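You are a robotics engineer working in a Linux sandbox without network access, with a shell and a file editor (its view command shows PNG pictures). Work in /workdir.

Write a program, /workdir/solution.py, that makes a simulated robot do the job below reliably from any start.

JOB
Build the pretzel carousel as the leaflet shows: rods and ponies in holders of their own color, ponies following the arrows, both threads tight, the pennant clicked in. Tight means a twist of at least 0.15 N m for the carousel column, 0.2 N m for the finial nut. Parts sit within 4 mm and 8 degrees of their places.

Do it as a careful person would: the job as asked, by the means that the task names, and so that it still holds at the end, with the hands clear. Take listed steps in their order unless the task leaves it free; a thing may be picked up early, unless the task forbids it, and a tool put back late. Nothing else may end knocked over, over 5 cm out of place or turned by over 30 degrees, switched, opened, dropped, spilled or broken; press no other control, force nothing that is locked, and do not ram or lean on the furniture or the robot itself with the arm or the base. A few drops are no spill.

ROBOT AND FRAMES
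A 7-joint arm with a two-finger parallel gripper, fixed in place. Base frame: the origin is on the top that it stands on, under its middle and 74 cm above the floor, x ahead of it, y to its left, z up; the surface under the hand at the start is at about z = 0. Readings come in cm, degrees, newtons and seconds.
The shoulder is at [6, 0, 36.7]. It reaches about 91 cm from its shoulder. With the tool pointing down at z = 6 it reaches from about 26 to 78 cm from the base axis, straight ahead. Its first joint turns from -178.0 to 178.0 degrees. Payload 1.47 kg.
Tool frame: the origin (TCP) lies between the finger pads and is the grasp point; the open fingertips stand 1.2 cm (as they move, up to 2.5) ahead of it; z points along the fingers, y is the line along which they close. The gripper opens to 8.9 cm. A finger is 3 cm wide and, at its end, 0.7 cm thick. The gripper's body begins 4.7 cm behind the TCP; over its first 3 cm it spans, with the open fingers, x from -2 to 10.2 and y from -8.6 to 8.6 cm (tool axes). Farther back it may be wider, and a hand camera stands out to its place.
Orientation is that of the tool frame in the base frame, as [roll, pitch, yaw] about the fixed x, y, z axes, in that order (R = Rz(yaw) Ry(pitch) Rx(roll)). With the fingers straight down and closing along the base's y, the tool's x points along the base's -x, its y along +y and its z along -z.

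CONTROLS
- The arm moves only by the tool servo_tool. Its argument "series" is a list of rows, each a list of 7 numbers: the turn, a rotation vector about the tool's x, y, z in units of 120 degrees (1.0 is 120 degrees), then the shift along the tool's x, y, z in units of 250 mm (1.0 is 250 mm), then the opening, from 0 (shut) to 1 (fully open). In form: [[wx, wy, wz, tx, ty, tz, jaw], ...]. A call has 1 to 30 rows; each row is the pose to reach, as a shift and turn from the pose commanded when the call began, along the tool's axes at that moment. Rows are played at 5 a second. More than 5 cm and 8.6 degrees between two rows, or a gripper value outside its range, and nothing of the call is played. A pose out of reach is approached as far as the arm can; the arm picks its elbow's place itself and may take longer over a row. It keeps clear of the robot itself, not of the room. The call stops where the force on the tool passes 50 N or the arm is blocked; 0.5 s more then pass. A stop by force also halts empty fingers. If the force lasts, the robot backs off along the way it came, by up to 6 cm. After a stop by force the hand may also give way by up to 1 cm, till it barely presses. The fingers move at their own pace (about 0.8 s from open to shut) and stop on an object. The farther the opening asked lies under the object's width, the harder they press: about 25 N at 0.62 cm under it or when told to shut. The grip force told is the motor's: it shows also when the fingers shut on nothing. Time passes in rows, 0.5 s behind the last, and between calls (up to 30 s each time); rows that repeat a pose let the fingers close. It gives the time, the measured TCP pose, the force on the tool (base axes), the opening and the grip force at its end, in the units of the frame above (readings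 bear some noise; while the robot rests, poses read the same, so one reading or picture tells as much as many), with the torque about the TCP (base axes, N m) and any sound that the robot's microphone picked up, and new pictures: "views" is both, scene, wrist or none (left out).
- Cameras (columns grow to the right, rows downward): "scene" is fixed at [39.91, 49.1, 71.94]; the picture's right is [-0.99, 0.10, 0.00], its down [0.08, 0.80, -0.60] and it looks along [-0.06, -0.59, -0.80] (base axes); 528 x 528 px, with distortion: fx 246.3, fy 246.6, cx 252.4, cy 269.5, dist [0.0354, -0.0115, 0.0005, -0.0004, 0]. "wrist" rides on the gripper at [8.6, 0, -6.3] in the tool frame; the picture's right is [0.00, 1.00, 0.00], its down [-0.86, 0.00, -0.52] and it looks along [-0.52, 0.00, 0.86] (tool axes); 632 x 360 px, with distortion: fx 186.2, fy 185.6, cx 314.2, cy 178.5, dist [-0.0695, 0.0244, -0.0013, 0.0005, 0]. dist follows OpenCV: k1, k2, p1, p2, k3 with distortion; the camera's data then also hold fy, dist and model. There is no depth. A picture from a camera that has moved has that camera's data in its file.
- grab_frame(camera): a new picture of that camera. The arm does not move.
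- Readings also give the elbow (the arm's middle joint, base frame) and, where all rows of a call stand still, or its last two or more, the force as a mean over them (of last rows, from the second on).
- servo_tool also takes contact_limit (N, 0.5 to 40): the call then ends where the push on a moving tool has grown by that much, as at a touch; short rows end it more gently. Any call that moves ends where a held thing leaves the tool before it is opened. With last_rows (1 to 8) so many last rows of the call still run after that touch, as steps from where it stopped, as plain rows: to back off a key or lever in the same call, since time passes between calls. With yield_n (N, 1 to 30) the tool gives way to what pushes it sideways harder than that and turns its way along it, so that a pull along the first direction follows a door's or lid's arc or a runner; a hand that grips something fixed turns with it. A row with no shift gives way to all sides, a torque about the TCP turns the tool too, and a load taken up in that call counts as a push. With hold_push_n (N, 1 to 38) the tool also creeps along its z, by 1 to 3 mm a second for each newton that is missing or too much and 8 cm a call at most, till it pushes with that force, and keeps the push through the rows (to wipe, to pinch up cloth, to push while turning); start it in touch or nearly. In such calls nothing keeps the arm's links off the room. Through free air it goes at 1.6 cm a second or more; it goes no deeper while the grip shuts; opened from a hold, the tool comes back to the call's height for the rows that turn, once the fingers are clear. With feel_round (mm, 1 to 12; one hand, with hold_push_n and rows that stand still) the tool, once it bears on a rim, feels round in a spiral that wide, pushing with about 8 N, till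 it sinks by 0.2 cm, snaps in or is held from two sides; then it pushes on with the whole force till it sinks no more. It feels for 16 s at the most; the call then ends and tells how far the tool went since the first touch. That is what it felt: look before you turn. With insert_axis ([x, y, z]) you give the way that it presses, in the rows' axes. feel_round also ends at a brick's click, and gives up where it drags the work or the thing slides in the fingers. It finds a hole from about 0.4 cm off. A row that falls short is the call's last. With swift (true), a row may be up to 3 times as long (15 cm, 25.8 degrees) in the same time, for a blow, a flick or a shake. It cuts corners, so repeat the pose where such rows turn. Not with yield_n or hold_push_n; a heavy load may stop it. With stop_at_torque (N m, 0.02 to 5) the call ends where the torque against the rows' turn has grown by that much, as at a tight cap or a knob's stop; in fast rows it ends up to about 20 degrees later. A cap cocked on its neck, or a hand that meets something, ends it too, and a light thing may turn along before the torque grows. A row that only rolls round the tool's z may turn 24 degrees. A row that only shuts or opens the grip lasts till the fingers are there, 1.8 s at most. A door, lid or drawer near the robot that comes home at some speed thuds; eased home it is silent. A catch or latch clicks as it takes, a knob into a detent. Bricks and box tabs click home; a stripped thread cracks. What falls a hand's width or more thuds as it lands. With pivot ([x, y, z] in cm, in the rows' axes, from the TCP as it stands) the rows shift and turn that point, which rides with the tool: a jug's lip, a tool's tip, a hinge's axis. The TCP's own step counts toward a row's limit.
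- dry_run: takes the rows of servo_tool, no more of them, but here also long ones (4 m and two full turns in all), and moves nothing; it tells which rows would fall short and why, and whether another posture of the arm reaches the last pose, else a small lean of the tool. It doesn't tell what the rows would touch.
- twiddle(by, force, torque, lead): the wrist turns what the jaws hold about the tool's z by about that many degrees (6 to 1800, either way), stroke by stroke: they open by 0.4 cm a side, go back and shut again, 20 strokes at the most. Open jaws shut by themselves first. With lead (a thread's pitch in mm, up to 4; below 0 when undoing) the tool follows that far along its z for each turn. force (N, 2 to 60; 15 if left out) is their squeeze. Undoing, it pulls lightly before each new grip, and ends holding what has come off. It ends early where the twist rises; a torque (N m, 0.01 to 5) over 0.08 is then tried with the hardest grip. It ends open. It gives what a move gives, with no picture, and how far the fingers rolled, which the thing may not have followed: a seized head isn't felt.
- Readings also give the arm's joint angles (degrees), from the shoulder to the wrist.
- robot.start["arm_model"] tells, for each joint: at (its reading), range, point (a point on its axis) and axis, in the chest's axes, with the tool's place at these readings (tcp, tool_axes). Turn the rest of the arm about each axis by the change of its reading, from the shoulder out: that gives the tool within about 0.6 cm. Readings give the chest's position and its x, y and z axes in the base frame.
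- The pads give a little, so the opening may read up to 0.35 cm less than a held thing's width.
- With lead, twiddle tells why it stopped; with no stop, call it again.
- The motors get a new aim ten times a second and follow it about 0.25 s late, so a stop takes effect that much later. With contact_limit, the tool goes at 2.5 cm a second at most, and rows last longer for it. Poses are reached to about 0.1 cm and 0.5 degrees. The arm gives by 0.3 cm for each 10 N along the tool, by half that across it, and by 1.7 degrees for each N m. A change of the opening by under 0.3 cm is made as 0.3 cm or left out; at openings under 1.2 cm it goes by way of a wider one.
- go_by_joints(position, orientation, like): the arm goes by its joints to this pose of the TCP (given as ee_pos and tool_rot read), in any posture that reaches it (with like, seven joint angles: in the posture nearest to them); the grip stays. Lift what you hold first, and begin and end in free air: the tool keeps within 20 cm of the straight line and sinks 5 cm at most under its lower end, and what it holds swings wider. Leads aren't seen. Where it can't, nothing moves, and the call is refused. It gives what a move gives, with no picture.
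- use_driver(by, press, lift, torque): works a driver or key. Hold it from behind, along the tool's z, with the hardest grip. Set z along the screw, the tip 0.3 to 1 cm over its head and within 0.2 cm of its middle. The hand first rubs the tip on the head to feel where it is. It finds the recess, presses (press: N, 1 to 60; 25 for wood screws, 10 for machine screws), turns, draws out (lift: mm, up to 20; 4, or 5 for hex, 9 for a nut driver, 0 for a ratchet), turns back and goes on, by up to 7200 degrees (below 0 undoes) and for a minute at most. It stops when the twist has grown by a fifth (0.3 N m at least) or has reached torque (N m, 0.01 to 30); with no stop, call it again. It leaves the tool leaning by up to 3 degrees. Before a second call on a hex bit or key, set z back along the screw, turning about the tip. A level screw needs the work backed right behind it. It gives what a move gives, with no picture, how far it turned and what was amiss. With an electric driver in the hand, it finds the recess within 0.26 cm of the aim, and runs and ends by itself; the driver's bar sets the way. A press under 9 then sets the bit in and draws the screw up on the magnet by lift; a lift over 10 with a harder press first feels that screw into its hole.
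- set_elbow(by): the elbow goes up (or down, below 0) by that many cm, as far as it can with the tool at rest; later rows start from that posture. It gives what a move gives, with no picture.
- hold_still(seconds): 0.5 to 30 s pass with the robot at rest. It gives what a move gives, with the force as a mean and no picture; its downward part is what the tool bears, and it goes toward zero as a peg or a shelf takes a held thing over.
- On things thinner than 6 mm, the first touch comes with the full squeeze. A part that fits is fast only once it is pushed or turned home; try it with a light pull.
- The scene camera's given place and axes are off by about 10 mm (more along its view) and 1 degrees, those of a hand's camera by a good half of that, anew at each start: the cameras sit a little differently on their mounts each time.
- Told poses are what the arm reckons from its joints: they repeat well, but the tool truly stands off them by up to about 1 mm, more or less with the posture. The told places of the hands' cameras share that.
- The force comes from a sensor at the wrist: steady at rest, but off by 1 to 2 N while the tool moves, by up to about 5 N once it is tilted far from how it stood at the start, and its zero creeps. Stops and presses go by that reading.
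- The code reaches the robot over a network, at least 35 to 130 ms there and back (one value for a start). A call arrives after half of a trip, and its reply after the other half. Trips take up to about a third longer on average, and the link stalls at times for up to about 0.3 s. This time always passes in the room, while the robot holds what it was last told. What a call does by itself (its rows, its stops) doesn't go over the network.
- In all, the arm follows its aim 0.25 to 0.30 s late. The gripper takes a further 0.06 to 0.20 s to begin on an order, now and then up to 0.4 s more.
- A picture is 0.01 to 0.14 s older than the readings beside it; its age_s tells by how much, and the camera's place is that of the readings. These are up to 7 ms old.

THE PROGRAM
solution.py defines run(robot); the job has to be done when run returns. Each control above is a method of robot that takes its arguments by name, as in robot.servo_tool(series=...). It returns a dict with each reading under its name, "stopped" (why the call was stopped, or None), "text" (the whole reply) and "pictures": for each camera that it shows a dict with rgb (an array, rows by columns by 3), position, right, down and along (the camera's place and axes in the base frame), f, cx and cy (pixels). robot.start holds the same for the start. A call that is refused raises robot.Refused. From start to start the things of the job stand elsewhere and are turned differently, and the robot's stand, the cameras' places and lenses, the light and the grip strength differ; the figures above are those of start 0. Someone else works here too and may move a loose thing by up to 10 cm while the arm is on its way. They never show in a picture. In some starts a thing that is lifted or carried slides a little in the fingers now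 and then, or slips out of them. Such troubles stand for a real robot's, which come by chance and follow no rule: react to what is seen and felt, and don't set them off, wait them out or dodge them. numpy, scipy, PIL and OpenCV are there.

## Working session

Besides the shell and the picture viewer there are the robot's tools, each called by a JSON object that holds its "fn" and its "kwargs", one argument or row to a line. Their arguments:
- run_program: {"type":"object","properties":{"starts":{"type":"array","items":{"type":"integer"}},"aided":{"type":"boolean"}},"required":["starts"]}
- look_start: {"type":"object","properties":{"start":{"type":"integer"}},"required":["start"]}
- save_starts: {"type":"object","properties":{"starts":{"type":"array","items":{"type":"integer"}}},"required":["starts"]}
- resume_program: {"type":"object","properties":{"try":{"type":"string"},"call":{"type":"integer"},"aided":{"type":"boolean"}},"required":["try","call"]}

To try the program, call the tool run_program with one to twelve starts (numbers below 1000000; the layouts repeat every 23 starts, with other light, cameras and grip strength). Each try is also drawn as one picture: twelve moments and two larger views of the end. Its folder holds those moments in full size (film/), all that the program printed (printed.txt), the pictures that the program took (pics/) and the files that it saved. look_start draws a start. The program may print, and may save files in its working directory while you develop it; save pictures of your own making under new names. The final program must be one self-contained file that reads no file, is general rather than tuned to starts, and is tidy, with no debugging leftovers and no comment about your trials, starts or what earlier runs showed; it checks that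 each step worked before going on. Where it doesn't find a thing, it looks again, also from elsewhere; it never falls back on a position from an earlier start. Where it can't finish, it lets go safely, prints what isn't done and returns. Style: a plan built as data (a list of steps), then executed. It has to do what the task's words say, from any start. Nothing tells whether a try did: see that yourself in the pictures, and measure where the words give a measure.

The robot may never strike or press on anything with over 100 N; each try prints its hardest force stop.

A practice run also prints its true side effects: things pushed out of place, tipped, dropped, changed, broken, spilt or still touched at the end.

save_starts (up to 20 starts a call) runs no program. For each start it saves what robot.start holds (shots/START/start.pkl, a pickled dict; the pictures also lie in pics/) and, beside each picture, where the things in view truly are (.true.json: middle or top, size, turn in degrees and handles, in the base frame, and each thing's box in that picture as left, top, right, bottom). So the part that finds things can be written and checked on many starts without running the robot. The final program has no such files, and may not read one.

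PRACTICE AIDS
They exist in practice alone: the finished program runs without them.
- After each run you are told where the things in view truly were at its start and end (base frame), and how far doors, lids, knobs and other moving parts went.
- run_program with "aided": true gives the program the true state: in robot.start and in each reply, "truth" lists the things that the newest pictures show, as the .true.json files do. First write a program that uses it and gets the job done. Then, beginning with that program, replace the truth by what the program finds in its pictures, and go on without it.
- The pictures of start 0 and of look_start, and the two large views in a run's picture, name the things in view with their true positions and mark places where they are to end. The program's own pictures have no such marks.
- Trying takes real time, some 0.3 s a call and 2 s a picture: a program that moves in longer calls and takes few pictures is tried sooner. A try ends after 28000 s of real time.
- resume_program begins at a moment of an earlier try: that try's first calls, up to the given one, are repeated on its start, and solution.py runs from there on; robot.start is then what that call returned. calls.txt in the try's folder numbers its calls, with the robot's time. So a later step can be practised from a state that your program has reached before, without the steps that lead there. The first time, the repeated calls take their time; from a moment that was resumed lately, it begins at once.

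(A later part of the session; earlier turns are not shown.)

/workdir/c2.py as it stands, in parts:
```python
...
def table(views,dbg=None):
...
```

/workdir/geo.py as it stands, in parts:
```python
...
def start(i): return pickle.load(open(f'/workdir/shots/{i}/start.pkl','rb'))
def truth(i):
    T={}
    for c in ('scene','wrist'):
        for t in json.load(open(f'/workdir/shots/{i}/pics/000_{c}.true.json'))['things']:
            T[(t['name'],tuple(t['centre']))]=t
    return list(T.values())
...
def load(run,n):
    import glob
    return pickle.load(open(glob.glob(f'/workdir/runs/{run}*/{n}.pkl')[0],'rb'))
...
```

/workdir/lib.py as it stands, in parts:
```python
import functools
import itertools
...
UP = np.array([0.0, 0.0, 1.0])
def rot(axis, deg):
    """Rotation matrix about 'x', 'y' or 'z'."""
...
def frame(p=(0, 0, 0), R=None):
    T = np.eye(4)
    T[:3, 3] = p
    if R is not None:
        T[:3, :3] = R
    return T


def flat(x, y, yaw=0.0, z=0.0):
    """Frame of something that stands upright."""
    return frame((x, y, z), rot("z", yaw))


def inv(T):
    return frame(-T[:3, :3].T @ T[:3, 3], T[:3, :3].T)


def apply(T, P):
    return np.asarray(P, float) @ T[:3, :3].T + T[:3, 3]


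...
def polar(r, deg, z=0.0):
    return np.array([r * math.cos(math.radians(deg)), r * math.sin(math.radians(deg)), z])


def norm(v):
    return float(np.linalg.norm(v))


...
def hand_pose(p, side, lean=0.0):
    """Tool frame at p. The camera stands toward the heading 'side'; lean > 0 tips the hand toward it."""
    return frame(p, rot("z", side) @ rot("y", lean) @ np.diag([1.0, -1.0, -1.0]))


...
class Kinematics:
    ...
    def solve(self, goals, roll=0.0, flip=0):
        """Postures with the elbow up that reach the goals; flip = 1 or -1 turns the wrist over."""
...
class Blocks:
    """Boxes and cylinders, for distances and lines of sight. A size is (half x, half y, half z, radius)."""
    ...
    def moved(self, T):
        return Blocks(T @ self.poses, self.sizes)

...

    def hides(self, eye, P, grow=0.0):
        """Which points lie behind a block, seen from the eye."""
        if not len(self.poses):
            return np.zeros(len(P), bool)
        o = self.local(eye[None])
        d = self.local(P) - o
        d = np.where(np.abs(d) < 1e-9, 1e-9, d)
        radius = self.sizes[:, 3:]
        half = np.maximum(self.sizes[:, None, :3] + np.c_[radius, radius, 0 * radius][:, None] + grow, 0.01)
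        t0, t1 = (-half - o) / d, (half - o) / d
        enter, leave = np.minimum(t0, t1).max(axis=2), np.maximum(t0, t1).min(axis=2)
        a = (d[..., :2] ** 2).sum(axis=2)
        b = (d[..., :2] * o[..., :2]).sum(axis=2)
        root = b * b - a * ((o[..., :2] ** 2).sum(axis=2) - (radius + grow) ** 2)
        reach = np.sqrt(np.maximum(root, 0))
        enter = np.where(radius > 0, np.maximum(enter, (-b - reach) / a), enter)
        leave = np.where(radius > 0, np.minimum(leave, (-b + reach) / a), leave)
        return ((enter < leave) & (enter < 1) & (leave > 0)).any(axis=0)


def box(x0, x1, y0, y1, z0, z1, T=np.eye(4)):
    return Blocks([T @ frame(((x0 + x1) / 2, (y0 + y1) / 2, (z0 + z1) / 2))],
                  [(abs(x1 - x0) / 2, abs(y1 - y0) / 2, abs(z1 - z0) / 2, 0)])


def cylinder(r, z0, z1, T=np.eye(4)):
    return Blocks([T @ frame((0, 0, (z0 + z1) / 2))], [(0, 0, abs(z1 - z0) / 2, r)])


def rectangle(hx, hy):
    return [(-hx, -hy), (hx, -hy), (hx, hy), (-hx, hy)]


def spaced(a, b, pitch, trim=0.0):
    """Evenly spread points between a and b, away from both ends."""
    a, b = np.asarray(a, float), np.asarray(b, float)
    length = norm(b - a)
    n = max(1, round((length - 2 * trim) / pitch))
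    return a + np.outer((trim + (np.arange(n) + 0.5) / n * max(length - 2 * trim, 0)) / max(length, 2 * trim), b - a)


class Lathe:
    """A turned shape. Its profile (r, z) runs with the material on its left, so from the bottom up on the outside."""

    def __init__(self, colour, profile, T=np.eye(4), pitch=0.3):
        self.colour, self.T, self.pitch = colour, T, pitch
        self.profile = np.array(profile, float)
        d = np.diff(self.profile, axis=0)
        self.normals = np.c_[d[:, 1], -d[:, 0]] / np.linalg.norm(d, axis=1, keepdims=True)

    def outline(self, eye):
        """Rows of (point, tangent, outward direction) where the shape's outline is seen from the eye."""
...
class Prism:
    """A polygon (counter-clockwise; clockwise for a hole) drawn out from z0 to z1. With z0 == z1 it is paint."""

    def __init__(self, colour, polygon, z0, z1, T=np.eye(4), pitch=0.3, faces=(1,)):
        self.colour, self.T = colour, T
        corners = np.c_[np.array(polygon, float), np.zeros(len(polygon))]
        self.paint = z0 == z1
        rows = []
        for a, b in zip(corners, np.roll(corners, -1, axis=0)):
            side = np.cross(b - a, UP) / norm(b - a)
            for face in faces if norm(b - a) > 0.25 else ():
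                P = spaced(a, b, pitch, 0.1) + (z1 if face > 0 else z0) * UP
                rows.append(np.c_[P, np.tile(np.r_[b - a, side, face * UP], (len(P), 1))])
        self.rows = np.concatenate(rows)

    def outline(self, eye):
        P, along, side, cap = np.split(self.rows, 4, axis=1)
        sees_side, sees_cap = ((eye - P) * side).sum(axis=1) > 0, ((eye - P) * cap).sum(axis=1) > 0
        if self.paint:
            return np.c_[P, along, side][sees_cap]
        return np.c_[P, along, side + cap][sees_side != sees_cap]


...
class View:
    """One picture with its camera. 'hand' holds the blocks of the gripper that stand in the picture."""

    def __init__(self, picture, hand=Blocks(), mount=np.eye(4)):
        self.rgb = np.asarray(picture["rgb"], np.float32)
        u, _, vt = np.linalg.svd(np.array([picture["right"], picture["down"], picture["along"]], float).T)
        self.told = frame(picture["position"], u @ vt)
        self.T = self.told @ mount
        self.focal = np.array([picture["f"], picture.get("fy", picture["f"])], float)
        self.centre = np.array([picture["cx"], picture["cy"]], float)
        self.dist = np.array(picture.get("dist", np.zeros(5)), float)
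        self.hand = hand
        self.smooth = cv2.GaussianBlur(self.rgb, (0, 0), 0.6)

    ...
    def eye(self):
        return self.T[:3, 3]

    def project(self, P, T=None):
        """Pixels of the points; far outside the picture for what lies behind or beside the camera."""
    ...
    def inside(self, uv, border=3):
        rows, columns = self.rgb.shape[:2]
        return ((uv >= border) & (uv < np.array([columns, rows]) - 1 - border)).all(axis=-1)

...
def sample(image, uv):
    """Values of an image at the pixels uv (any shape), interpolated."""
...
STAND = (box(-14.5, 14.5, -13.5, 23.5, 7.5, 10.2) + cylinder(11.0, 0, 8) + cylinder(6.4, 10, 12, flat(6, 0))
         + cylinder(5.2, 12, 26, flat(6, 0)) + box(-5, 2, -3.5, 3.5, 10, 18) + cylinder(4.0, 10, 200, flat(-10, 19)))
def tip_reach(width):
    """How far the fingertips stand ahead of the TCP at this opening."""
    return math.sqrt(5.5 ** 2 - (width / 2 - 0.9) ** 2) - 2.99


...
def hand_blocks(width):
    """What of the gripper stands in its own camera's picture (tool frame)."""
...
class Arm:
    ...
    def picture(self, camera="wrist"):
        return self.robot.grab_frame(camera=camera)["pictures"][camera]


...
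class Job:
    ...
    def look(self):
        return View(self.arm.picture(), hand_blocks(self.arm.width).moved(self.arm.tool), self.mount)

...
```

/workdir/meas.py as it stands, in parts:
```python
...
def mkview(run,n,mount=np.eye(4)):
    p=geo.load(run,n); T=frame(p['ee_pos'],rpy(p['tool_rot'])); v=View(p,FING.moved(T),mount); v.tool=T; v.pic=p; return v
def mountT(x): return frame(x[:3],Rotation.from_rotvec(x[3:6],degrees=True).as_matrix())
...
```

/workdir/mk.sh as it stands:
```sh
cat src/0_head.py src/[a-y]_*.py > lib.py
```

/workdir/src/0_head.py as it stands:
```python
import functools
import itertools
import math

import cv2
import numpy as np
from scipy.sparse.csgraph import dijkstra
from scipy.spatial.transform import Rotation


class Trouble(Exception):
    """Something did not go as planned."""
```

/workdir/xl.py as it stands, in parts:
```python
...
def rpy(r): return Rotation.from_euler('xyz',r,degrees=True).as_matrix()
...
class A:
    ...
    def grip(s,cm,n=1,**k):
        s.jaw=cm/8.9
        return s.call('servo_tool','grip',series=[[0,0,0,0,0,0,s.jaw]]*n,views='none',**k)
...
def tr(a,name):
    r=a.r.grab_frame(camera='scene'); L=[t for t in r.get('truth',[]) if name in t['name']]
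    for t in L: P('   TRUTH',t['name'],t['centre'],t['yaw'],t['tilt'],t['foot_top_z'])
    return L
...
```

View /workdir/v/a.png

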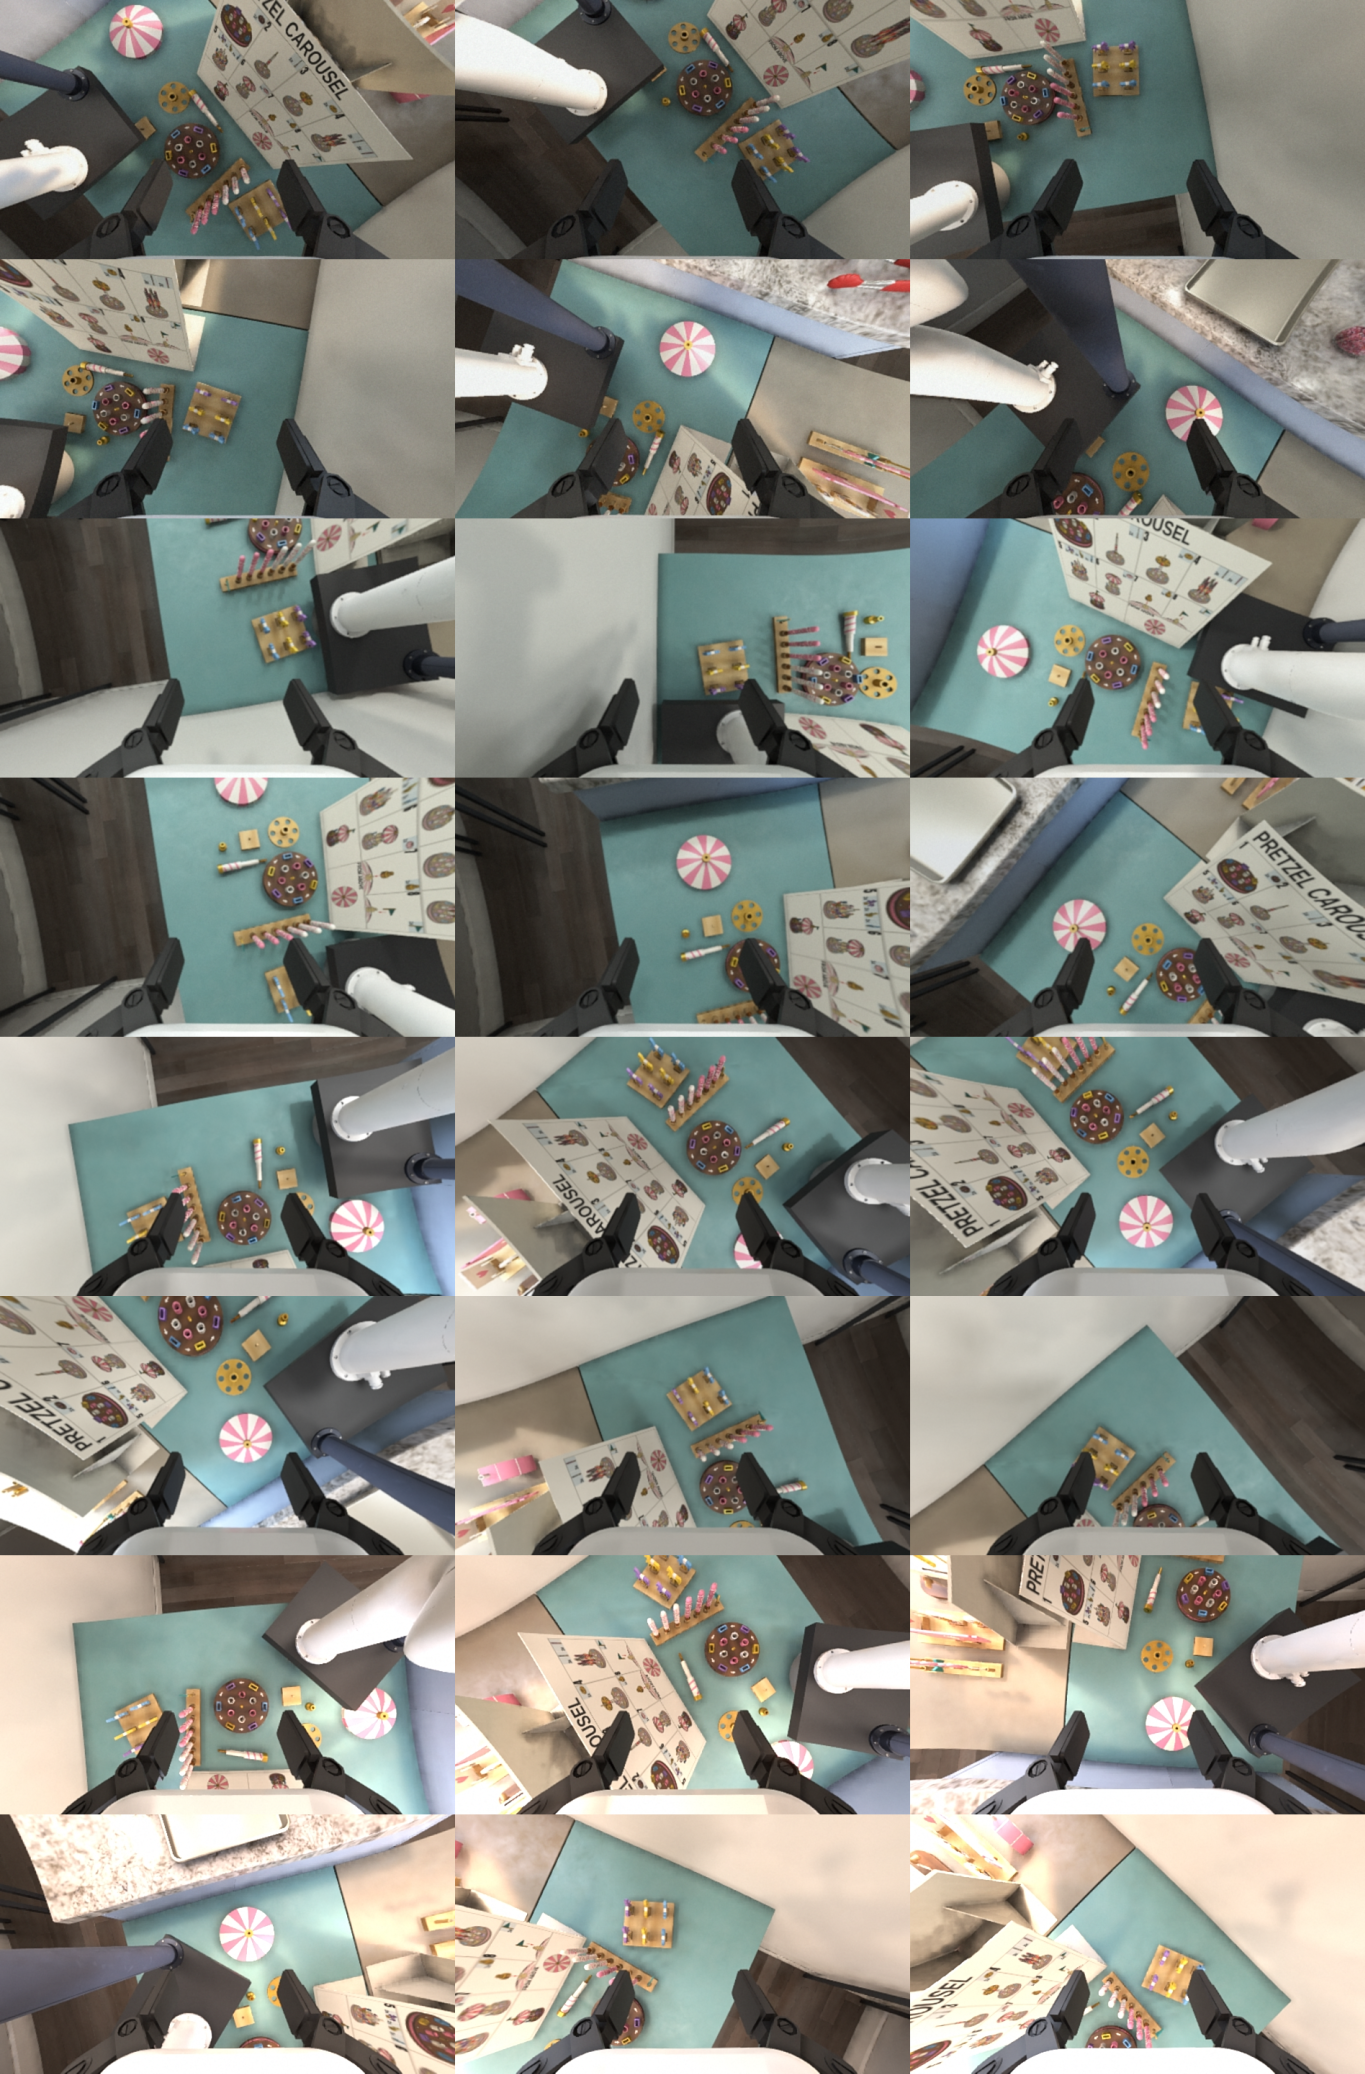

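```bash
cd /workdir && python - <<'E'
from meas import *
for i in list(range(0,24))+[29,37,41,56]:
    s=geo.start(i); v=View(s['pictures']['wrist']); M=inv(frame(s['ee_pos'],rpy(s['tool_rot'])))@v.told
    print(i,M[:3,3].round(1),M[:3,2].round(2),M[:3,0].round(2),end=' | ' if i%2==0 else '\n')
print()
import glob
for d in sorted(glob.glob('runs/024*')):
    N={}
    for k in range(6):
        p=pickle.load(open(f'{d}/p{k:03d}.pkl','rb'))
        for t in p['truth'] or []: N[t['name']]=t
    print(d,[(n,t['centre'],t['yaw']) for n,t in N.items() if not any(w in n for w in('pretzel','carousel',' pony','guide','canopy'))])
E
```

```text
0 [ 8.7 -0.1 -6.5] [-0.52 -0.    0.86] [-0.  1. -0.] | 1 [ 8.7 -0.1 -6.4] [-0.52 -0.    0.86] [-0.  1.  0.]
2 [ 8.7 -0.1 -6.4] [-0.52 -0.    0.86] [-0.  1. -0.] | 3 [ 8.7 -0.1 -6.4] [-0.52 -0.    0.86] [0. 1. 0.]
4 [ 8.7 -0.1 -6.4] [-0.52 -0.    0.86] [0. 1. 0.] | 5 [ 8.6 -0.1 -6.3] [-0.52 -0.    0.86] [-0.  1.  0.]
6 [ 8.7 -0.1 -6.4] [-0.52  0.    0.85] [-0.  1. -0.] | 7 [ 8.7 -0.1 -6.4] [-0.52 -0.    0.86] [0. 1. 0.]
8 [ 8.7 -0.1 -6.5] [-0.52 -0.    0.86] [-0.  1.  0.] | 9 [ 8.7 -0.1 -6.5] [-0.52  0.    0.86] [ 0.  1. -0.]
10 [ 8.7 -0.1 -6.4] [-0.52 -0.    0.86] [-0.  1.  0.] | 11 [ 8.7 -0.1 -6.5] [-0.52  0.    0.86] [0. 1. 0.]
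12 [ 8.7 -0.1 -6.4] [-0.52  0.    0.86] [-0.  1. -0.] | 13 [ 8.7 -0.1 -6.5] [-0.52 -0.    0.86] [0. 1. 0.]
14 [ 8.7 -0.1 -6.5] [-0.52 -0.    0.86] [0. 1. 0.] | 15 [ 8.7 -0.1 -6.4] [-0.52  0.    0.86] [ 0.  1. -0.]
16 [ 8.7 -0.1 -6.4] [-0.52 -0.    0.86] [0. 1. 0.] | 17 [ 8.7 -0.1 -6.5] [-0.52  0.    0.86] [-0.  1. -0.]
18 [ 8.7 -0.1 -6.4] [-0.52 -0.    0.86] [0. 1. 0.] | 19 [ 8.7 -0.1 -6.5] [-0.52 -0.    0.86] [-0.  1.  0.]
20 [ 8.7 -0.1 -6.4] [-0.52  0.    0.86] [-0.  1. -0.] | 21 [ 8.7 -0.1 -6.4] [-0.52 -0.    0.86] [-0.  1. -0.]
22 [ 8.7 -0.1 -6.5] [-0.52  0.    0.86] [ 0.  1. -0.] | 23 [ 8.7 -0.1 -6.5] [-0.51 -0.    0.86] [0. 1. 0.]
29 [ 8.7 -0.1 -6.4] [-0.52 -0.    0.86] [0. 1. 0.]
37 [ 8.7 -0.1 -6.5] [-0.52  0.    0.86] [0. 1. 0.]
41 [ 8.7 -0.1 -6.4] [-0.52 -0.    0.86] [-0.  1.  0.]
56 [ 8.7 -0.1 -6.4] [-0.52 -0.    0.86] [-0.  1.  0.] | 
runs/024_start2 []
runs/024_start20 []
runs/024_start29 []
runs/024_start3 []
runs/024_start37 []
runs/024_start41 []
runs/024_start56 []
runs/024_start7 []
```

```bash
cd /workdir && cat > m9.py <<'E'
from meas import *
x=pickle.load(open('cal007.pkl','rb')); M=mountT(x); print(x[:6])
v=mkview('007','c0',M); w=v.pic['w']; print(w,tip_reach(w))
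k=4; x0,y0=150,160
im=cv2.resize(np.clip((v.rgb[y0:,x0:x0+330]/255)**0.6*255,0,255).astype(np.uint8)[:,:,::-1],None,fx=k,fy=k,interpolation=cv2.INTER_CUBIC)
t=tip_reach(w)
for s in (-1,1):
    for L in ([(-1.5,w/2,t-3.6),(-1.5,w/2,t),(1.5,w/2,t),(1.5,w/2,t-3.6)],[(1.5,w/2,t),(1.5,w/2+.7,t),(1.5,w/2+.7,t-3.6)]):
        uv=(v.project(apply(v.tool,np.array(L)*(1,s,1)))+.5-(x0,y0))*k
        cv2.polylines(im,[uv.round().astype(np.int32)],False,(0,0,255),1)
cv2.imwrite('v/a.png',im)
E
python m9.py
```

```text
[ 0.266  0.169  0.287  0.488 -0.173 -0.304]
8.88 1.2193229859444132
```

View /workdir/v/a.png

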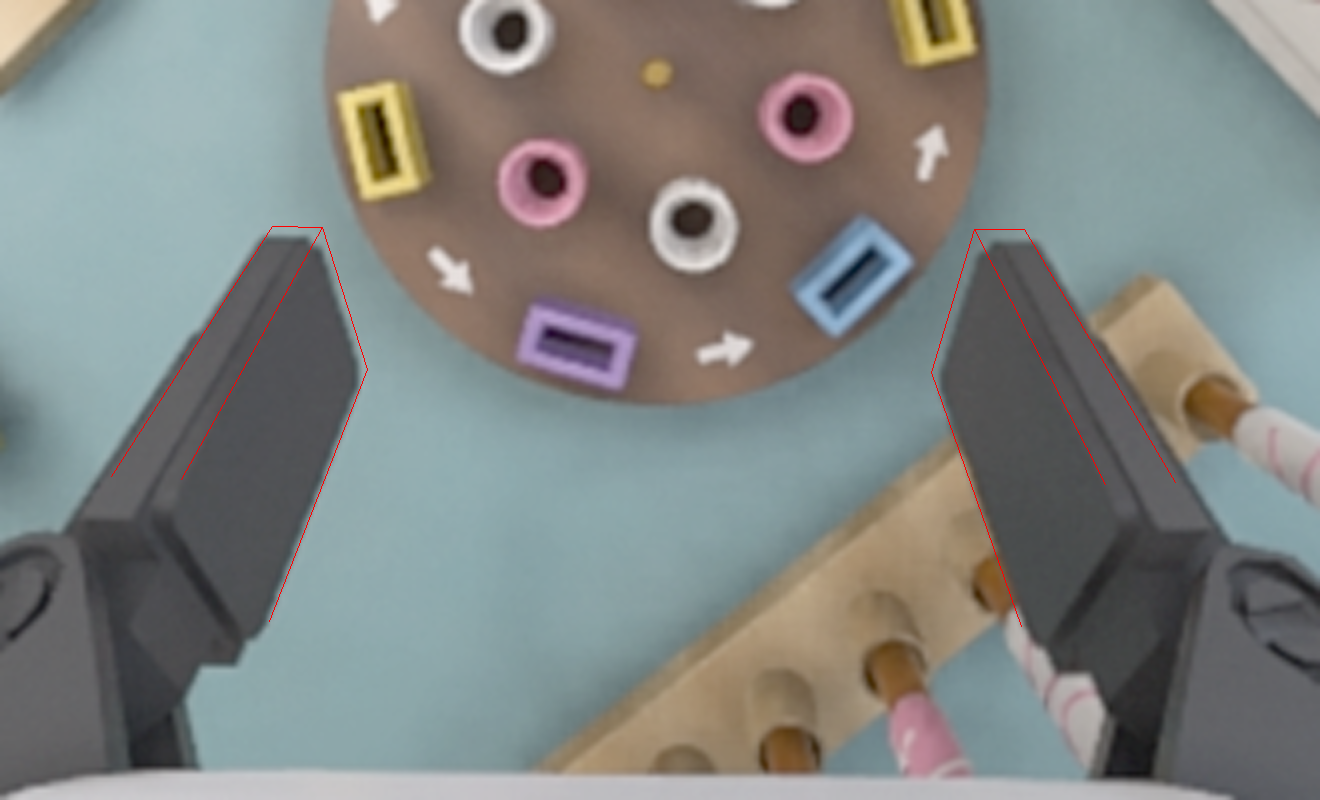

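```bash
cd /workdir && python - <<'E'
s=open('src/b_solids.py').read()
s=s.replace('''    def __init__(self, colour, profile, T=np.eye(4), pitch=0.3):
        self.colour, self.T, self.pitch = colour, T, pitch''','''    def __init__(self, profile, T=np.eye(4), pitch=0.3):
        self.T, self.pitch = T, pitch''')
s=s.replace('''    def __init__(self, colour, polygon, z0, z1, T=np.eye(4), pitch=0.3, faces=(1,)):
        self.colour, self.T = colour, T''','''    def __init__(self, polygon, z0, z1, T=np.eye(4), pitch=0.3, faces=(1,)):
        self.T = T''')
s=s.replace('''    def hides(self, eye''','''    def balls(self):
        """Balls that fill the blocks well enough to keep them off other things."""
        balls = []
        for T, (hx, hy, hz, radius) in zip(self.poses, self.sizes):
            r = max(0.35, min(hx + radius, hy + radius, hz))
            pitch = 1.2 * max(r, 0.8)
            xs, ys, zs = (np.linspace(-1, 1, math.ceil(2 * max(h - r, 0) / pitch) + 1) * max(h - r, 0) for h in (hx, hy, hz))
            plan = [(x, y, 0) for x in xs for y in ys]
            for rho in np.arange(radius - r, 0.1, -2.5 * pitch):
                plan += list(ring(rho, 0, math.ceil(2 * np.pi * rho / pitch)))
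            balls += [(*apply(T, p + z * UP), r) for p in plan for z in zs]
        return np.array(balls)

    def hides(self, eye''')
s=s.replace('''def spaced(''','''def ring(r, z, count, first=0.0):
    return np.array([polar(r, first + 360 * k / count, z) for k in range(count)])


def spaced(''')
open('src/b_solids.py','w').write(s)
s=open('src/c_view.py').read()
s=s.replace('''    """One picture with its camera. 'hand' holds the blocks of the gripper that stand in the picture."""

    def __init__(self, picture, hand=Blocks(), mount=np.eye(4)):
''','''    """One picture with its camera. 'hand' holds the blocks that ride on the tool and stand in the picture."""

    def __init__(self, picture, tool=np.eye(4), hand=Blocks(), mount=np.eye(4)):
''').replace("        self.hand = hand\n","        self.tool, self.hand = tool, hand.moved(tool)\n")
open('src/c_view.py','w').write(s)
s=open('src/k_job.py').read()
s=s.replace("hand_blocks(self.arm.width).moved(self.arm.tool), self.mount","self.arm.tool, hand_blocks(self.arm.width), self.mount")
open('src/k_job.py','w').write(s)
E
cat > src/f_shapes.py <<'E'
# ---------------------------------------------------------------- the kit's shapes (cm, z up from each part's foot)

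ROUND = tuple(range(0, 360, 15))
LEANS = (-45, -30, -15, 0, 15, 30, 45)
EDGEWISE = frame(R=rot("x", 90))

Grip = collections.namedtuple("Grip", "pose width opening cost")
Rest = collections.namedtuple("Rest", "pose grips")


def pinches(point, width, sides, leans=LEANS, best=0, cost=0.0):
    """Grips round a vertical through the point, with the fingers' lowest corner at the point's height."""
    grips = []
    for side, lean in itertools.product(sides, leans):
        inward = -1.2 * np.clip(lean / 35, -1, 1)
        lift = (1.5 - abs(inward)) * abs(math.sin(math.radians(lean)))
        pose = hand_pose(np.array(point) + lift * UP, side, lean) @ frame((-inward, 0, -tip_reach(width)))
        grips.append(Grip(pose, width, round(width + 1.3, 1), cost + (abs(lean - best) / 30) ** 2))
    return grips


def rest(grips, pose=np.eye(4)):
    """A way to lie on the table; the grips are given as it lies there."""
    return Rest(pose, [grip._replace(pose=inv(pose) @ grip.pose) for grip in grips])


def on_its_side(height, tilt=90.0):
    return frame((0, 0, height), rot("y", tilt))


class Shape:
    """solids give the outline, blocks the bulk, spots the colours; turns are the yaws that leave it the same."""

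    def __init__(self, solids, blocks, spots, turns=(0,), rests=None):
        self.solids, self.blocks, self.turns = solids, blocks, turns
        self.spots = [(colour, np.array(P, float)) for colour, P in spots]
        self.rests = rests or {"upright": rest([])}
        self.balls = blocks.balls()


def stack(*tiers):
    return sum((cylinder(*tier) for tier in tiers), Blocks())


def on_axis(*heights):
    return [(0, 0, z) for z in heights]


BASE_TOP = 2.6
SLOTS = [flat(0, 0, 60 * k) @ flat(7.44, 0, 90, BASE_TOP) for k in range(6)]
CUPS = [flat(0, 0, 60 * k + 30) @ flat(4.01, 0, 0, BASE_TOP) for k in range(6)]
ARROWS = [flat(0, 0, 60 * k + 30) @ flat(7.85, 0, 90, BASE_TOP) for k in range(6)]
SLOT_RIM = [(x, y, 1.2) for x in (-0.9, 0, 0.9) for y in (-0.55, 0.55)]
CUP_RIM = ring(0.9, 1.6, 6)

BASE = Shape(
    [Lathe([(9.2, 0), (9.2, BASE_TOP), (0, BASE_TOP)], pitch=0.8)]
    + [Prism(outline, 0, 1.2, T) for T in SLOTS for outline in (rectangle(1.41, 0.75), rectangle(1.05, 0.39)[::-1])]
    + [Lathe([(1.075, 0), (1.075, 1.62), (0.8, 1.62), (0.55, 0)], T) for T in CUPS],
    stack((9.2, 0, BASE_TOP), (0.4, BASE_TOP, 3.9))
    + sum((box(-1.41, 1.41, -0.75, 0.75, 0, 1.2, T) for T in SLOTS), Blocks())
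    + sum((cylinder(1.075, 0, 1.62, T) for T in CUPS), Blocks()),
    [("brown", np.r_[ring(1.8, BASE_TOP, 6), ring(6.3, BASE_TOP, 6, 30), ring(8.5, BASE_TOP, 12, 15)]),
     ("paint", np.concatenate([apply(T, SLOT_RIM[::5]) for T in SLOTS])),
     ("candy", np.concatenate([apply(T, CUP_RIM[::3]) for T in CUPS]))],
    turns=range(0, 360, 60),
    rests={"upright": rest(pinches((0, 0, 2.8), 0.8, ROUND, (-15, 0, 15)))})

COLUMN = Shape(
    [Lathe([(0, 0), (1.47, 0), (1.47, 1.6), (1.12, 1.6), (1.12, 7.8), (0.8, 7.8), (0.8, 14), (0.39, 14),
            (0.39, 17.1), (0, 17.1)])],
    stack((1.47, 0, 1.6), (1.12, 1.6, 7.8), (0.8, 7.8, 14), (0.39, 14, 17.1)),
    [("brass", on_axis(0.5, 1.0)), ("candy", on_axis(2.5, 4, 5.5, 7)), ("white", on_axis(9, 10.5, 12, 13.3))],
    turns=ROUND,
    rests={"lying": rest(pinches((6, 0, 0.25), 2.2, (0, 180), cost=0.3), on_its_side(1.47, 93)),
           "upright": rest(pinches((0, 0, 11.3), 1.6, ROUND) + pinches((0, 0, 5.2), 2.2, ROUND, (-45, 45), cost=0.5))})

GUIDE = Shape(
    [Lathe([(0.85, 0), (5.5, 0), (5.5, 0.5), (1.39, 0.5), (1.39, 2), (0.85, 2), (0.85, 0)])]
    + [Lathe([(2, 0.5), (0.95, 0.5), (0.95, 0), (2, 0)], frame(p)) for p in ring(4, 0, 6, 30)],
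    stack((5.5, 0, 0.5), (1.39, 0.5, 2)),
    [("brass", np.r_[ring(2.2, 0.5, 6), ring(4.4, 0.5, 6), ring(4.9, 0.5, 12, 15)]), ("table", ring(4, 0, 6, 30))],
    turns=range(0, 360, 60),
    rests={"upright": rest(pinches((0, 0, 0.7), 2.7, ROUND, (-45, -36, -25, 25, 36, 45), best=-10))})

ROD = Shape(
    [Lathe([(0, 0), (0.6, 0), (0.6, 3.2), (0.75, 3.2), (0.75, 12.1), (0.5, 12.4), (0, 12.4)])],
    stack((0.6, 0, 3.2), (0.75, 3.2, 12.4)),
    [("own", on_axis(4.5, 6.5, 8.5, 10, 11.5))],
    turns=ROUND,
    rests={"upright": rest(pinches((0, 0, 10.3), 1.4, ROUND, best=8)),
           "lying": rest(pinches((10.5, 0, 0.15), 1.4, (0, 180)), on_its_side(0.75))})

PONY_PROFILE = [
    (-2.3, 3.15), (-2.1, 3.7), (-1.87, 3.65), (-1.88, 2.9), (-2.17, 2.2), (-2.2, 1.55), (-1.87, 1.55), (-1.75, 2.2),
    (-1.15, 2.85), (1.1, 2.85), (1.42, 2.15), (1.32, 1.55), (1.6, 1.55), (1.85, 2.15), (1.62, 2.85), (2.15, 2.85),
    (2.45, 2.35), (2.65, 2.4), (2.45, 3.1), (1.72, 3.55), (1.8, 4.7), (2.3, 4.5), (2.6, 4.6), (2.6, 4.85), (1.9, 5.7),
    (1.8, 6.05), (1.5, 5.75), (0.95, 5.45), (0.35, 4.45), (-0.8, 4.33), (-1.3, 4.35), (-1.6, 4.15), (-2.15, 4.2),
    (-2.6, 3.7), (-2.65, 2.85)]

PONY = Shape(
    [Prism(PONY_PROFILE, -0.4, 0.4, EDGEWISE, faces=(1, -1))],
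    box(-1.0, 1.0, -0.35, 0.35, 0, 1.1) + box(-0.35, 0.35, -0.35, 0.35, 1.1, 2.85) + box(-2.6, 2.6, -0.4, 0.4, 2.85, 4.2)
    + box(0.8, 2.3, -0.4, 0.4, 4.2, 5.6),
    [("own", [(-1.4, 0, 3.6), (0.8, 0, 3.5), (1.25, 0, 4.2), (1.5, 0, 5.1)])],
    rests={"upright": rest(pinches((0, 0, 1.9), 5.3, (90, 270)) + pinches((-0.2, 0, 2.9), 0.8, (0, 180), cost=1.0)),
           "on its left": rest(pinches((0, 3.3, 0.12), 5.3, (90, 270)), frame((0, 0, 0.4), rot("x", -90))),
           "on its right": rest(pinches((0, -3.3, 0.12), 5.3, (90, 270)), frame((0, 0, 0.4), rot("x", 90)))})

CANOPY = Shape(
    [Lathe([(9.1, 0), (9.2, 0), (9.2, 1.6), (4.8, 3.9), (1.28, 4.6), (1.28, 5.8), (0.45, 5.8), (0.45, 4.6)], pitch=0.4)],
    stack((9.2, 0, 1.6), (8.2, 1.6, 2.5), (6.5, 2.5, 3.4), (4.8, 3.4, 4.1), (2.6, 4.1, 4.55), (1.28, 4.55, 5.8)),
    [("candy", np.r_[ring(3.2, 4.2, 7), ring(6, 3.3, 11), ring(8.3, 2.1, 17)]), ("brass", ring(0.8, 5.8, 4))],
    turns=ROUND,
    rests={"upright": rest(pinches((0, 0, 4.72), 2.55, ROUND, best=-10))})

NUT = Shape(
    [Lathe([(0, 0), (1.38, 0), (1.38, 1.37), (0.8, 1.75), (0.8, 2.7), (0.46, 2.7), (0.3, 2.4)], pitch=0.2)],
    stack((1.38, 0, 1.4), (0.8, 1.4, 2.7)),
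    [("brass", ring(0.85, 1.2, 6))],
    turns=ROUND,
    rests={"upright": rest(pinches((0, 0, 0.2), 2.7, ROUND))})

PENNANT = Shape(
    [Lathe([(0, 0), (0.3, 0), (0.3, 4.5), (0, 4.5)], pitch=0.2),
     Prism([(0.3, 2.2), (3.6, 3.2), (0.3, 4.25)], -0.05, 0.05, EDGEWISE, 0.2, (1, -1))],
    cylinder(0.3, 0, 4.5) + box(0.3, 2.2, -0.05, 0.05, 2.6, 3.85),
    [("green", [(1.0, 0, 3.2), (1.8, 0, 3.2)])],
    rests={"upright": rest(pinches((0, 0, 2.0), 0.6, (0, 180)))})

SOCKETS = [flat(0, 7.6 - 3.8 * k, 0, 1.2) for k in range(6)]
PENNANT_SOCKET = frame((0, 11.8, 1.27), rot("y", 7))

RACK = Shape(
    [Prism([(-2.4, -13.25), (2.4, -13.25), (2.4, 13.75), (-2.4, 13.75)], 0, 1.2, pitch=0.6, faces=(1, -1))],
    box(-2.4, 2.4, -13.25, 13.75, 0, 1.2) + cylinder(0.7, 1.2, 2.3, flat(0, 11.8))
    + sum((cylinder(1.05, 0, 1.8, T) for T in SOCKETS), Blocks()),
    [("wood", [(x, y, 1.2) for x in (-1.7, 1.7) for y in np.linspace(-12.3, 12.8, 9)]),
     ("wood", [(-1.3, 12.8, 1.2), (0, 13.1, 1.2), (1.3, 12.8, 1.2)])])

STALLS = [flat(x, y, 0, 1.0) for x in (-4.3, 4.3) for y in (-6, 0, 6)]

TRAY = Shape(
    [Prism(rectangle(7.8, 8.5), 0, 1.0, pitch=0.6, faces=(1, -1))],
    box(-7.8, 7.8, -8.5, 8.5, 0, 1.0) + sum((box(-1.45, 1.45, -0.8, 0.8, 0, 1.1, T) for T in STALLS), Blocks()),
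    [("wood", [(x, y, 1) for x in (-7, -3.5, 0, 3.5, 7) for y in (-7.7, -3, 3, 7.7)])],
    turns=(0, 180))

PEG_BLOCK = Shape(
    [Prism(rectangle(3.2, 3.2), 0, 1.2, faces=(1, -1))],
    box(-3.2, 3.2, -3.2, 3.2, 0, 1.2) + cylinder(0.4, 1.2, 2.4),
    [("wood", [(x, y, 1.2) for x in (-2.4, 0, 2.4) for y in (-2.4, 0, 2.4) if x or y])],
    turns=range(0, 360, 90))

SHEET = frame(R=rot("x", 61))

LEAFLET = Shape(
    [Prism([(-21, 0), (21, 0), (21, 30), (-21, 30)], -0.1, 0, SHEET, 1.5, (1, -1))],
    box(-21, 21, 0, 30, -0.6, 0, SHEET) + box(-14, 14, 1, 19.3, 0, 1) + box(-14, 14, 0, 24, -8, 0, SHEET),
    [("white", apply(SHEET, [(x, y, 0) for x in np.linspace(-20, 20, 9) for y in (1.2, 8, 16, 23)]))])


E
cat > src/g_fit.py <<'E'
# ---------------------------------------------------------------- things, and fitting their outlines to pictures

class Thing:
    """Something on the table. Its pose is kept relative to its host, so it follows whatever it stands in."""

    def __init__(self, name, shape, colour=None):
        self.name, self.shape, self.colour = name, shape, colour
        self.host, self.local, self.guests = None, np.eye(4), []
        self.rest = next(iter(shape.rests))

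    @property
    def T(self):
        return self.host.T @ self.local if self.host else self.local

    def put(self, local, host=None):
        if self.host:
            self.host.guests.remove(self)
        if host:
            host.guests.append(self)
        self.host, self.local = host, local
        return self

    def root(self):
        return self.host.root() if self.host else self

    def family(self):
        return [self] + [member for guest in self.guests for member in guest.family()]

    def blocks(self):
        return self.shape.blocks.moved(self.T)


def bulk(things):
    return sum((thing.blocks() for thing in things), Blocks())


def twist(x):
    return frame(x[:3], Rotation.from_rotvec(x[3:], degrees=True).as_matrix())


def seen_outline(things, view, hiders):
    """Points on the things' outlines that the view should show, their pixels and the outline's normals there."""
    rows = []
    for thing in things:
        for solid in thing.shape.solids:
            W = thing.T @ solid.T
            r = solid.outline(apply(inv(W), view.eye))
            rows.append(np.c_[apply(W, r[:, :3]), r[:, 3:6] @ W[:3, :3].T, r[:, 6:] @ W[:3, :3].T])
    rows = np.concatenate(rows)
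    rows = rows[view.inside(view.project(rows[:, :3]), 5)]
    for blocks, grow in ((bulk(things), -0.06), (hiders, 0.1), (view.hand, 0.15)):
        rows = rows[~blocks.hides(view.eye, rows[:, :3], grow)]
    P, along = rows[:, :3], rows[:, 3:6] / np.linalg.norm(rows[:, 3:6], axis=1, keepdims=True)
    uv = view.project(P)
    tangent = view.project(P + 0.01 * along) - uv
    normal = tangent[:, ::-1] * (-1, 1) / (np.linalg.norm(tangent, axis=1, keepdims=True) + 1e-12)
    return P, uv, normal


def edge_offsets(view, uv, normal, radius):
    """How far along each normal the nearest clear edge lies, in pixels; nan where there is none."""
    steps = np.arange(-radius - 1, radius + 1.01, 0.25)
    line = sample(view.smooth, uv[:, None] + normal[:, None] * steps[:, None])
    contrast, steps = np.linalg.norm(line[:, 8:] - line[:, :-8], axis=2), steps[4:-4]
    peaks = np.zeros(contrast.shape, bool)
    peaks[:, 2:-2] = (contrast[:, 2:-2] >= contrast[:, 1:-3]) & (contrast[:, 2:-2] > contrast[:, 3:-1])
    k = np.clip(np.argmax(peaks * contrast * np.exp(-0.5 * (steps / radius) ** 2), axis=1), 2, len(steps) - 3)
    i = np.arange(len(k))
    a, b, c = contrast[i, k - 2], contrast[i, k], contrast[i, k + 2]
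    offset = steps[k] + 0.5 * np.clip(0.5 * (a - c) / np.minimum(a - 2 * b + c, -1e-6), -1, 1)
    return np.where(peaks[i, k] & (b > 14), offset, np.nan)


class Fit:
    """A thing whose pose is to be fitted: 'spread' tells how far it may be off along and about the axes of 'about'."""

    def __init__(self, thing, spread, about=None, hiders=Blocks(), members=None):
        self.thing, self.spread, self.hiders = thing, np.maximum(spread, 1e-4), hiders
        self.members = members or thing.family()
        self.about = frame(thing.T[:3, 3]) if about is None else about
        self.before = thing.T
        self.count, self.match = 0, 0.0

    def set(self, x):
        T = self.about @ twist(x) @ inv(self.about) @ self.before
        self.thing.local = inv(self.thing.host.T) @ T if self.thing.host else T


def slopes(T, P, pull):
    """Change of the pixel offsets with a shift (cm) and a turn (degrees) in the frame T."""
    pull = pull @ T[:3, :3]
    return np.c_[pull, np.cross(apply(inv(T), P), pull) * math.pi / 180]


def adjust(fits, views, radii=(5, 3, 2, 1.5), mount=None):
    """Moves the things till their outlines lie on the pictures' edges; with 'mount' also the camera on its bracket."""
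    spread = np.concatenate([fit.spread for fit in fits] + [np.full(6, 1e-4 if mount is None else 0.7)])
    x = np.zeros(len(spread))
    for radius in radii:
        A, b, owner = [], [], []
        for (k, fit), view in itertools.product(enumerate(fits), views):
            P, uv, normal = seen_outline(fit.members, view, fit.hiders)
            pull = np.stack([((view.project(P + 0.01 * e) - uv) * normal).sum(axis=1) * 100 for e in np.eye(3)], axis=1)
            J = np.zeros((len(P), len(x)))
            J[:, 6 * k:6 * k + 6], J[:, -6:] = slopes(fit.about @ twist(x[6 * k:6 * k + 6]), P, pull), -slopes(view.T, P, pull)
            A.append(J)
            b.append(edge_offsets(view, uv, normal, radius))
            owner.append(np.full(len(P), k))
        A, b, owner = np.concatenate(A), np.concatenate(b), np.concatenate(owner)
        found, b, step = np.isfinite(b), np.nan_to_num(b), np.zeros(len(x))
        for scale in np.maximum(0.35, 0.6 * radius * 0.7 ** np.arange(10)):
            weight = 2 * found / (1 + ((b - A @ step) / scale / 1.5) ** 2) ** 2
            step = np.linalg.solve((A.T * weight) @ A + np.diag(spread ** -2), (A.T * weight) @ b - x / spread ** 2)
        close = found & (np.abs(b - A @ step) < 0.8)
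        x += step
        for k, fit in enumerate(fits):
            fit.set(x[6 * k:6 * k + 6])
            fit.count = int((owner == k).sum())
            fit.match = close[owner == k].sum() / max(fit.count, 1)
        for view in views if mount is not None else ():
            view.T = view.told @ mount @ twist(x[-6:])
    return None if mount is None else mount @ twist(x[-6:])


E
sed -i 's/^import functools/import collections\nimport functools/' src/0_head.py; sh mk.sh
cat > dv.py <<'E'
import sys; sys.path.insert(0,'/workdir')
import pickle,glob,time
from lib import *
import geo
np.set_printoptions(precision=2,suppress=True,linewidth=170)
def rpy(r): return Rotation.from_euler('xyz',r,degrees=True).as_matrix()
def pview(path,mount=np.eye(4)):
    p=pickle.load(open(path,'rb')); v=View(p,frame(p['ee_pos'],rpy(p['tool_rot'])),hand_blocks(p['w']),mount); v.pic=p; return v
def rdir(run,st=''): return sorted(glob.glob(f'/workdir/runs/{run}_start{st or "*"}'))
def true_things(truth):
    out=[]
    for t in truth:
        n=t['name']; c=np.array(t['centre']); z0=t['foot_top_z'][0]
        sh={'base':BASE,'guide':GUIDE,'rod':ROD,'pony':PONY,'canopy':CANOPY,'column':COLUMN,'nut':NUT}.get(n.split()[-1])
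        if sh is None: continue
        th=Thing(n,sh,n.split()[0] if sh in(ROD,PONY) else None)
        if sh is COLUMN and t['tilt']>45: th.put(flat(c[0],c[1],t['yaw'])@flat(-8.54,0)@sh.rests['lying'].pose)
        else: th.put(flat(c[0],c[1],t['yaw'],z0))
        out.append(th)
    return out
def overlay(things,v,size=400,hiders=Blocks(),pad=8,label=''):
    P,uv,n=seen_outline(things,v,hiders)
    if not len(uv): return np.zeros((size,size,3),np.uint8)
    m=(uv.min(0)+uv.max(0))/2; h=np.ptp(uv,axis=0).max()/2+pad; k=size/2/h
    M=np.array([[k,0,size/2-k*m[0]],[0,k,size/2-k*m[1]]])
    im=cv2.warpAffine(v.rgb.astype(np.uint8)[:,:,::-1],M,(size,size),flags=cv2.INTER_CUBIC)
    for q in uv: cv2.circle(im,tuple(np.round((M@[*q,1])*16).astype(int)),14,(0,0,255),-1,cv2.LINE_AA,4)
    cv2.putText(im,label,(3,14),0,.5,(0,255,255))
    return im
def sheet(ims,c=4):
    ims=list(ims)
    while len(ims)%c: ims.append(ims[0]*0)
    cv2.imwrite('/workdir/v/a.png',np.vstack([np.hstack(ims[i:i+c]) for i in range(0,len(ims),c)]))
E
cat > t_cal.py <<'E'
from dv import *
M={}
for d in rdir('024'):
    st=int(d.split('start')[1]); V=[pview(f) for f in sorted(glob.glob(d+'/p0*.pkl'))]
    th=true_things(geo.truth(st)); big=[t for t in th if t.shape in(BASE,CANOPY,GUIDE)]
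    F=[Fit(t,(1,1,0,0,0,3),hiders=STAND+bulk([o for o in th if o is not t])) for t in big]
    t0=time.time(); m=adjust(F,V,(8,6,4,2.5,1.5),np.eye(4)); M[st]=m
    print(st,'%.1fs'%(time.time()-t0),m[:3,3],Rotation.from_matrix(m[:3,:3]).as_rotvec(degrees=True),[(f.thing.name[-5:],f.count,round(f.match,2),(f.thing.T-f.before)[:2,3]) for f in F])
pickle.dump(M,open('mounts024.pkl','wb'))
E
python t_cal.py
```

```text
2 0.7s [0.46 0.1  0.47] [-0.15 -0.23 -0.26] [(' base', 1419, np.float64(0.9), array([ 0.01, -0.02])), ('guide', 1202, np.float64(0.92), array([ 0.05, -0.09])), ('anopy', 578, np.float64(0.81), array([-0.01, -0.01]))]
20 0.5s [-0.02  0.45 -0.2 ] [0.37 0.17 0.25] [(' base', 1056, np.float64(0.95), array([-0.02,  0.02])), ('guide', 361, np.float64(0.99), array([-0.02,  0.03])), ('anopy', 411, np.float64(0.93), array([ 0.09, -0.07]))]
29 0.5s [0.13 0.41 0.88] [-0.23 -0.24 -0.31] [(' base', 1386, np.float64(0.93), array([-0.  , -0.05])), ('guide', 766, np.float64(0.91), array([ 0.07, -0.05])), ('anopy', 410, np.float64(0.86), array([ 0.15, -0.07]))]
3 0.6s [-0.54 -0.17 -0.16] [ 0.05 -0.13 -0.18] [(' base', 1444, np.float64(0.87), array([-0.03, -0.18])), ('guide', 1011, np.float64(0.85), array([-0.1 , -0.07])), ('anopy', 566, np.float64(0.79), array([-0.12, -0.08]))]
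37 0.6s [ 0.42  0.58 -0.53] [ 0.38  0.3  -0.39] [(' base', 1496, np.float64(0.93), array([ 0.05, -0.04])), ('guide', 903, np.float64(0.94), array([ 0.04, -0.03])), ('anopy', 575, np.float64(0.86), array([-0.  , -0.04]))]
41 0.6s [ 0.09 -0.27  0.48] [-0.17 -0.6  -0.45] [(' base', 1471, np.float64(0.93), array([0.1 , 0.04])), ('guide', 1152, np.float64(0.94), array([0.09, 0.05])), ('anopy', 613, np.float64(0.85), array([ 0.05, -0.03]))]
56 0.6s [-0.41 -0.02 -0.73] [ 0.12 -0.57 -0.28] [(' base', 1549, np.float64(0.91), array([ 0.12, -0.13])), ('guide', 537, np.float64(0.94), array([ 0.18, -0.16])), ('anopy', 438, np.float64(0.84), array([ 0.22, -0.05]))]
7 0.5s [-0.27  0.11  0.2 ] [-0.22  0.51  0.2 ] [(' base', 1577, np.float64(0.86), array([ 0.07, -0.01])), ('guide', 703, np.float64(0.85), array([0.21, 0.02])), ('anopy', 675, np.float64(0.82), array([0.22, 0.06]))]
```

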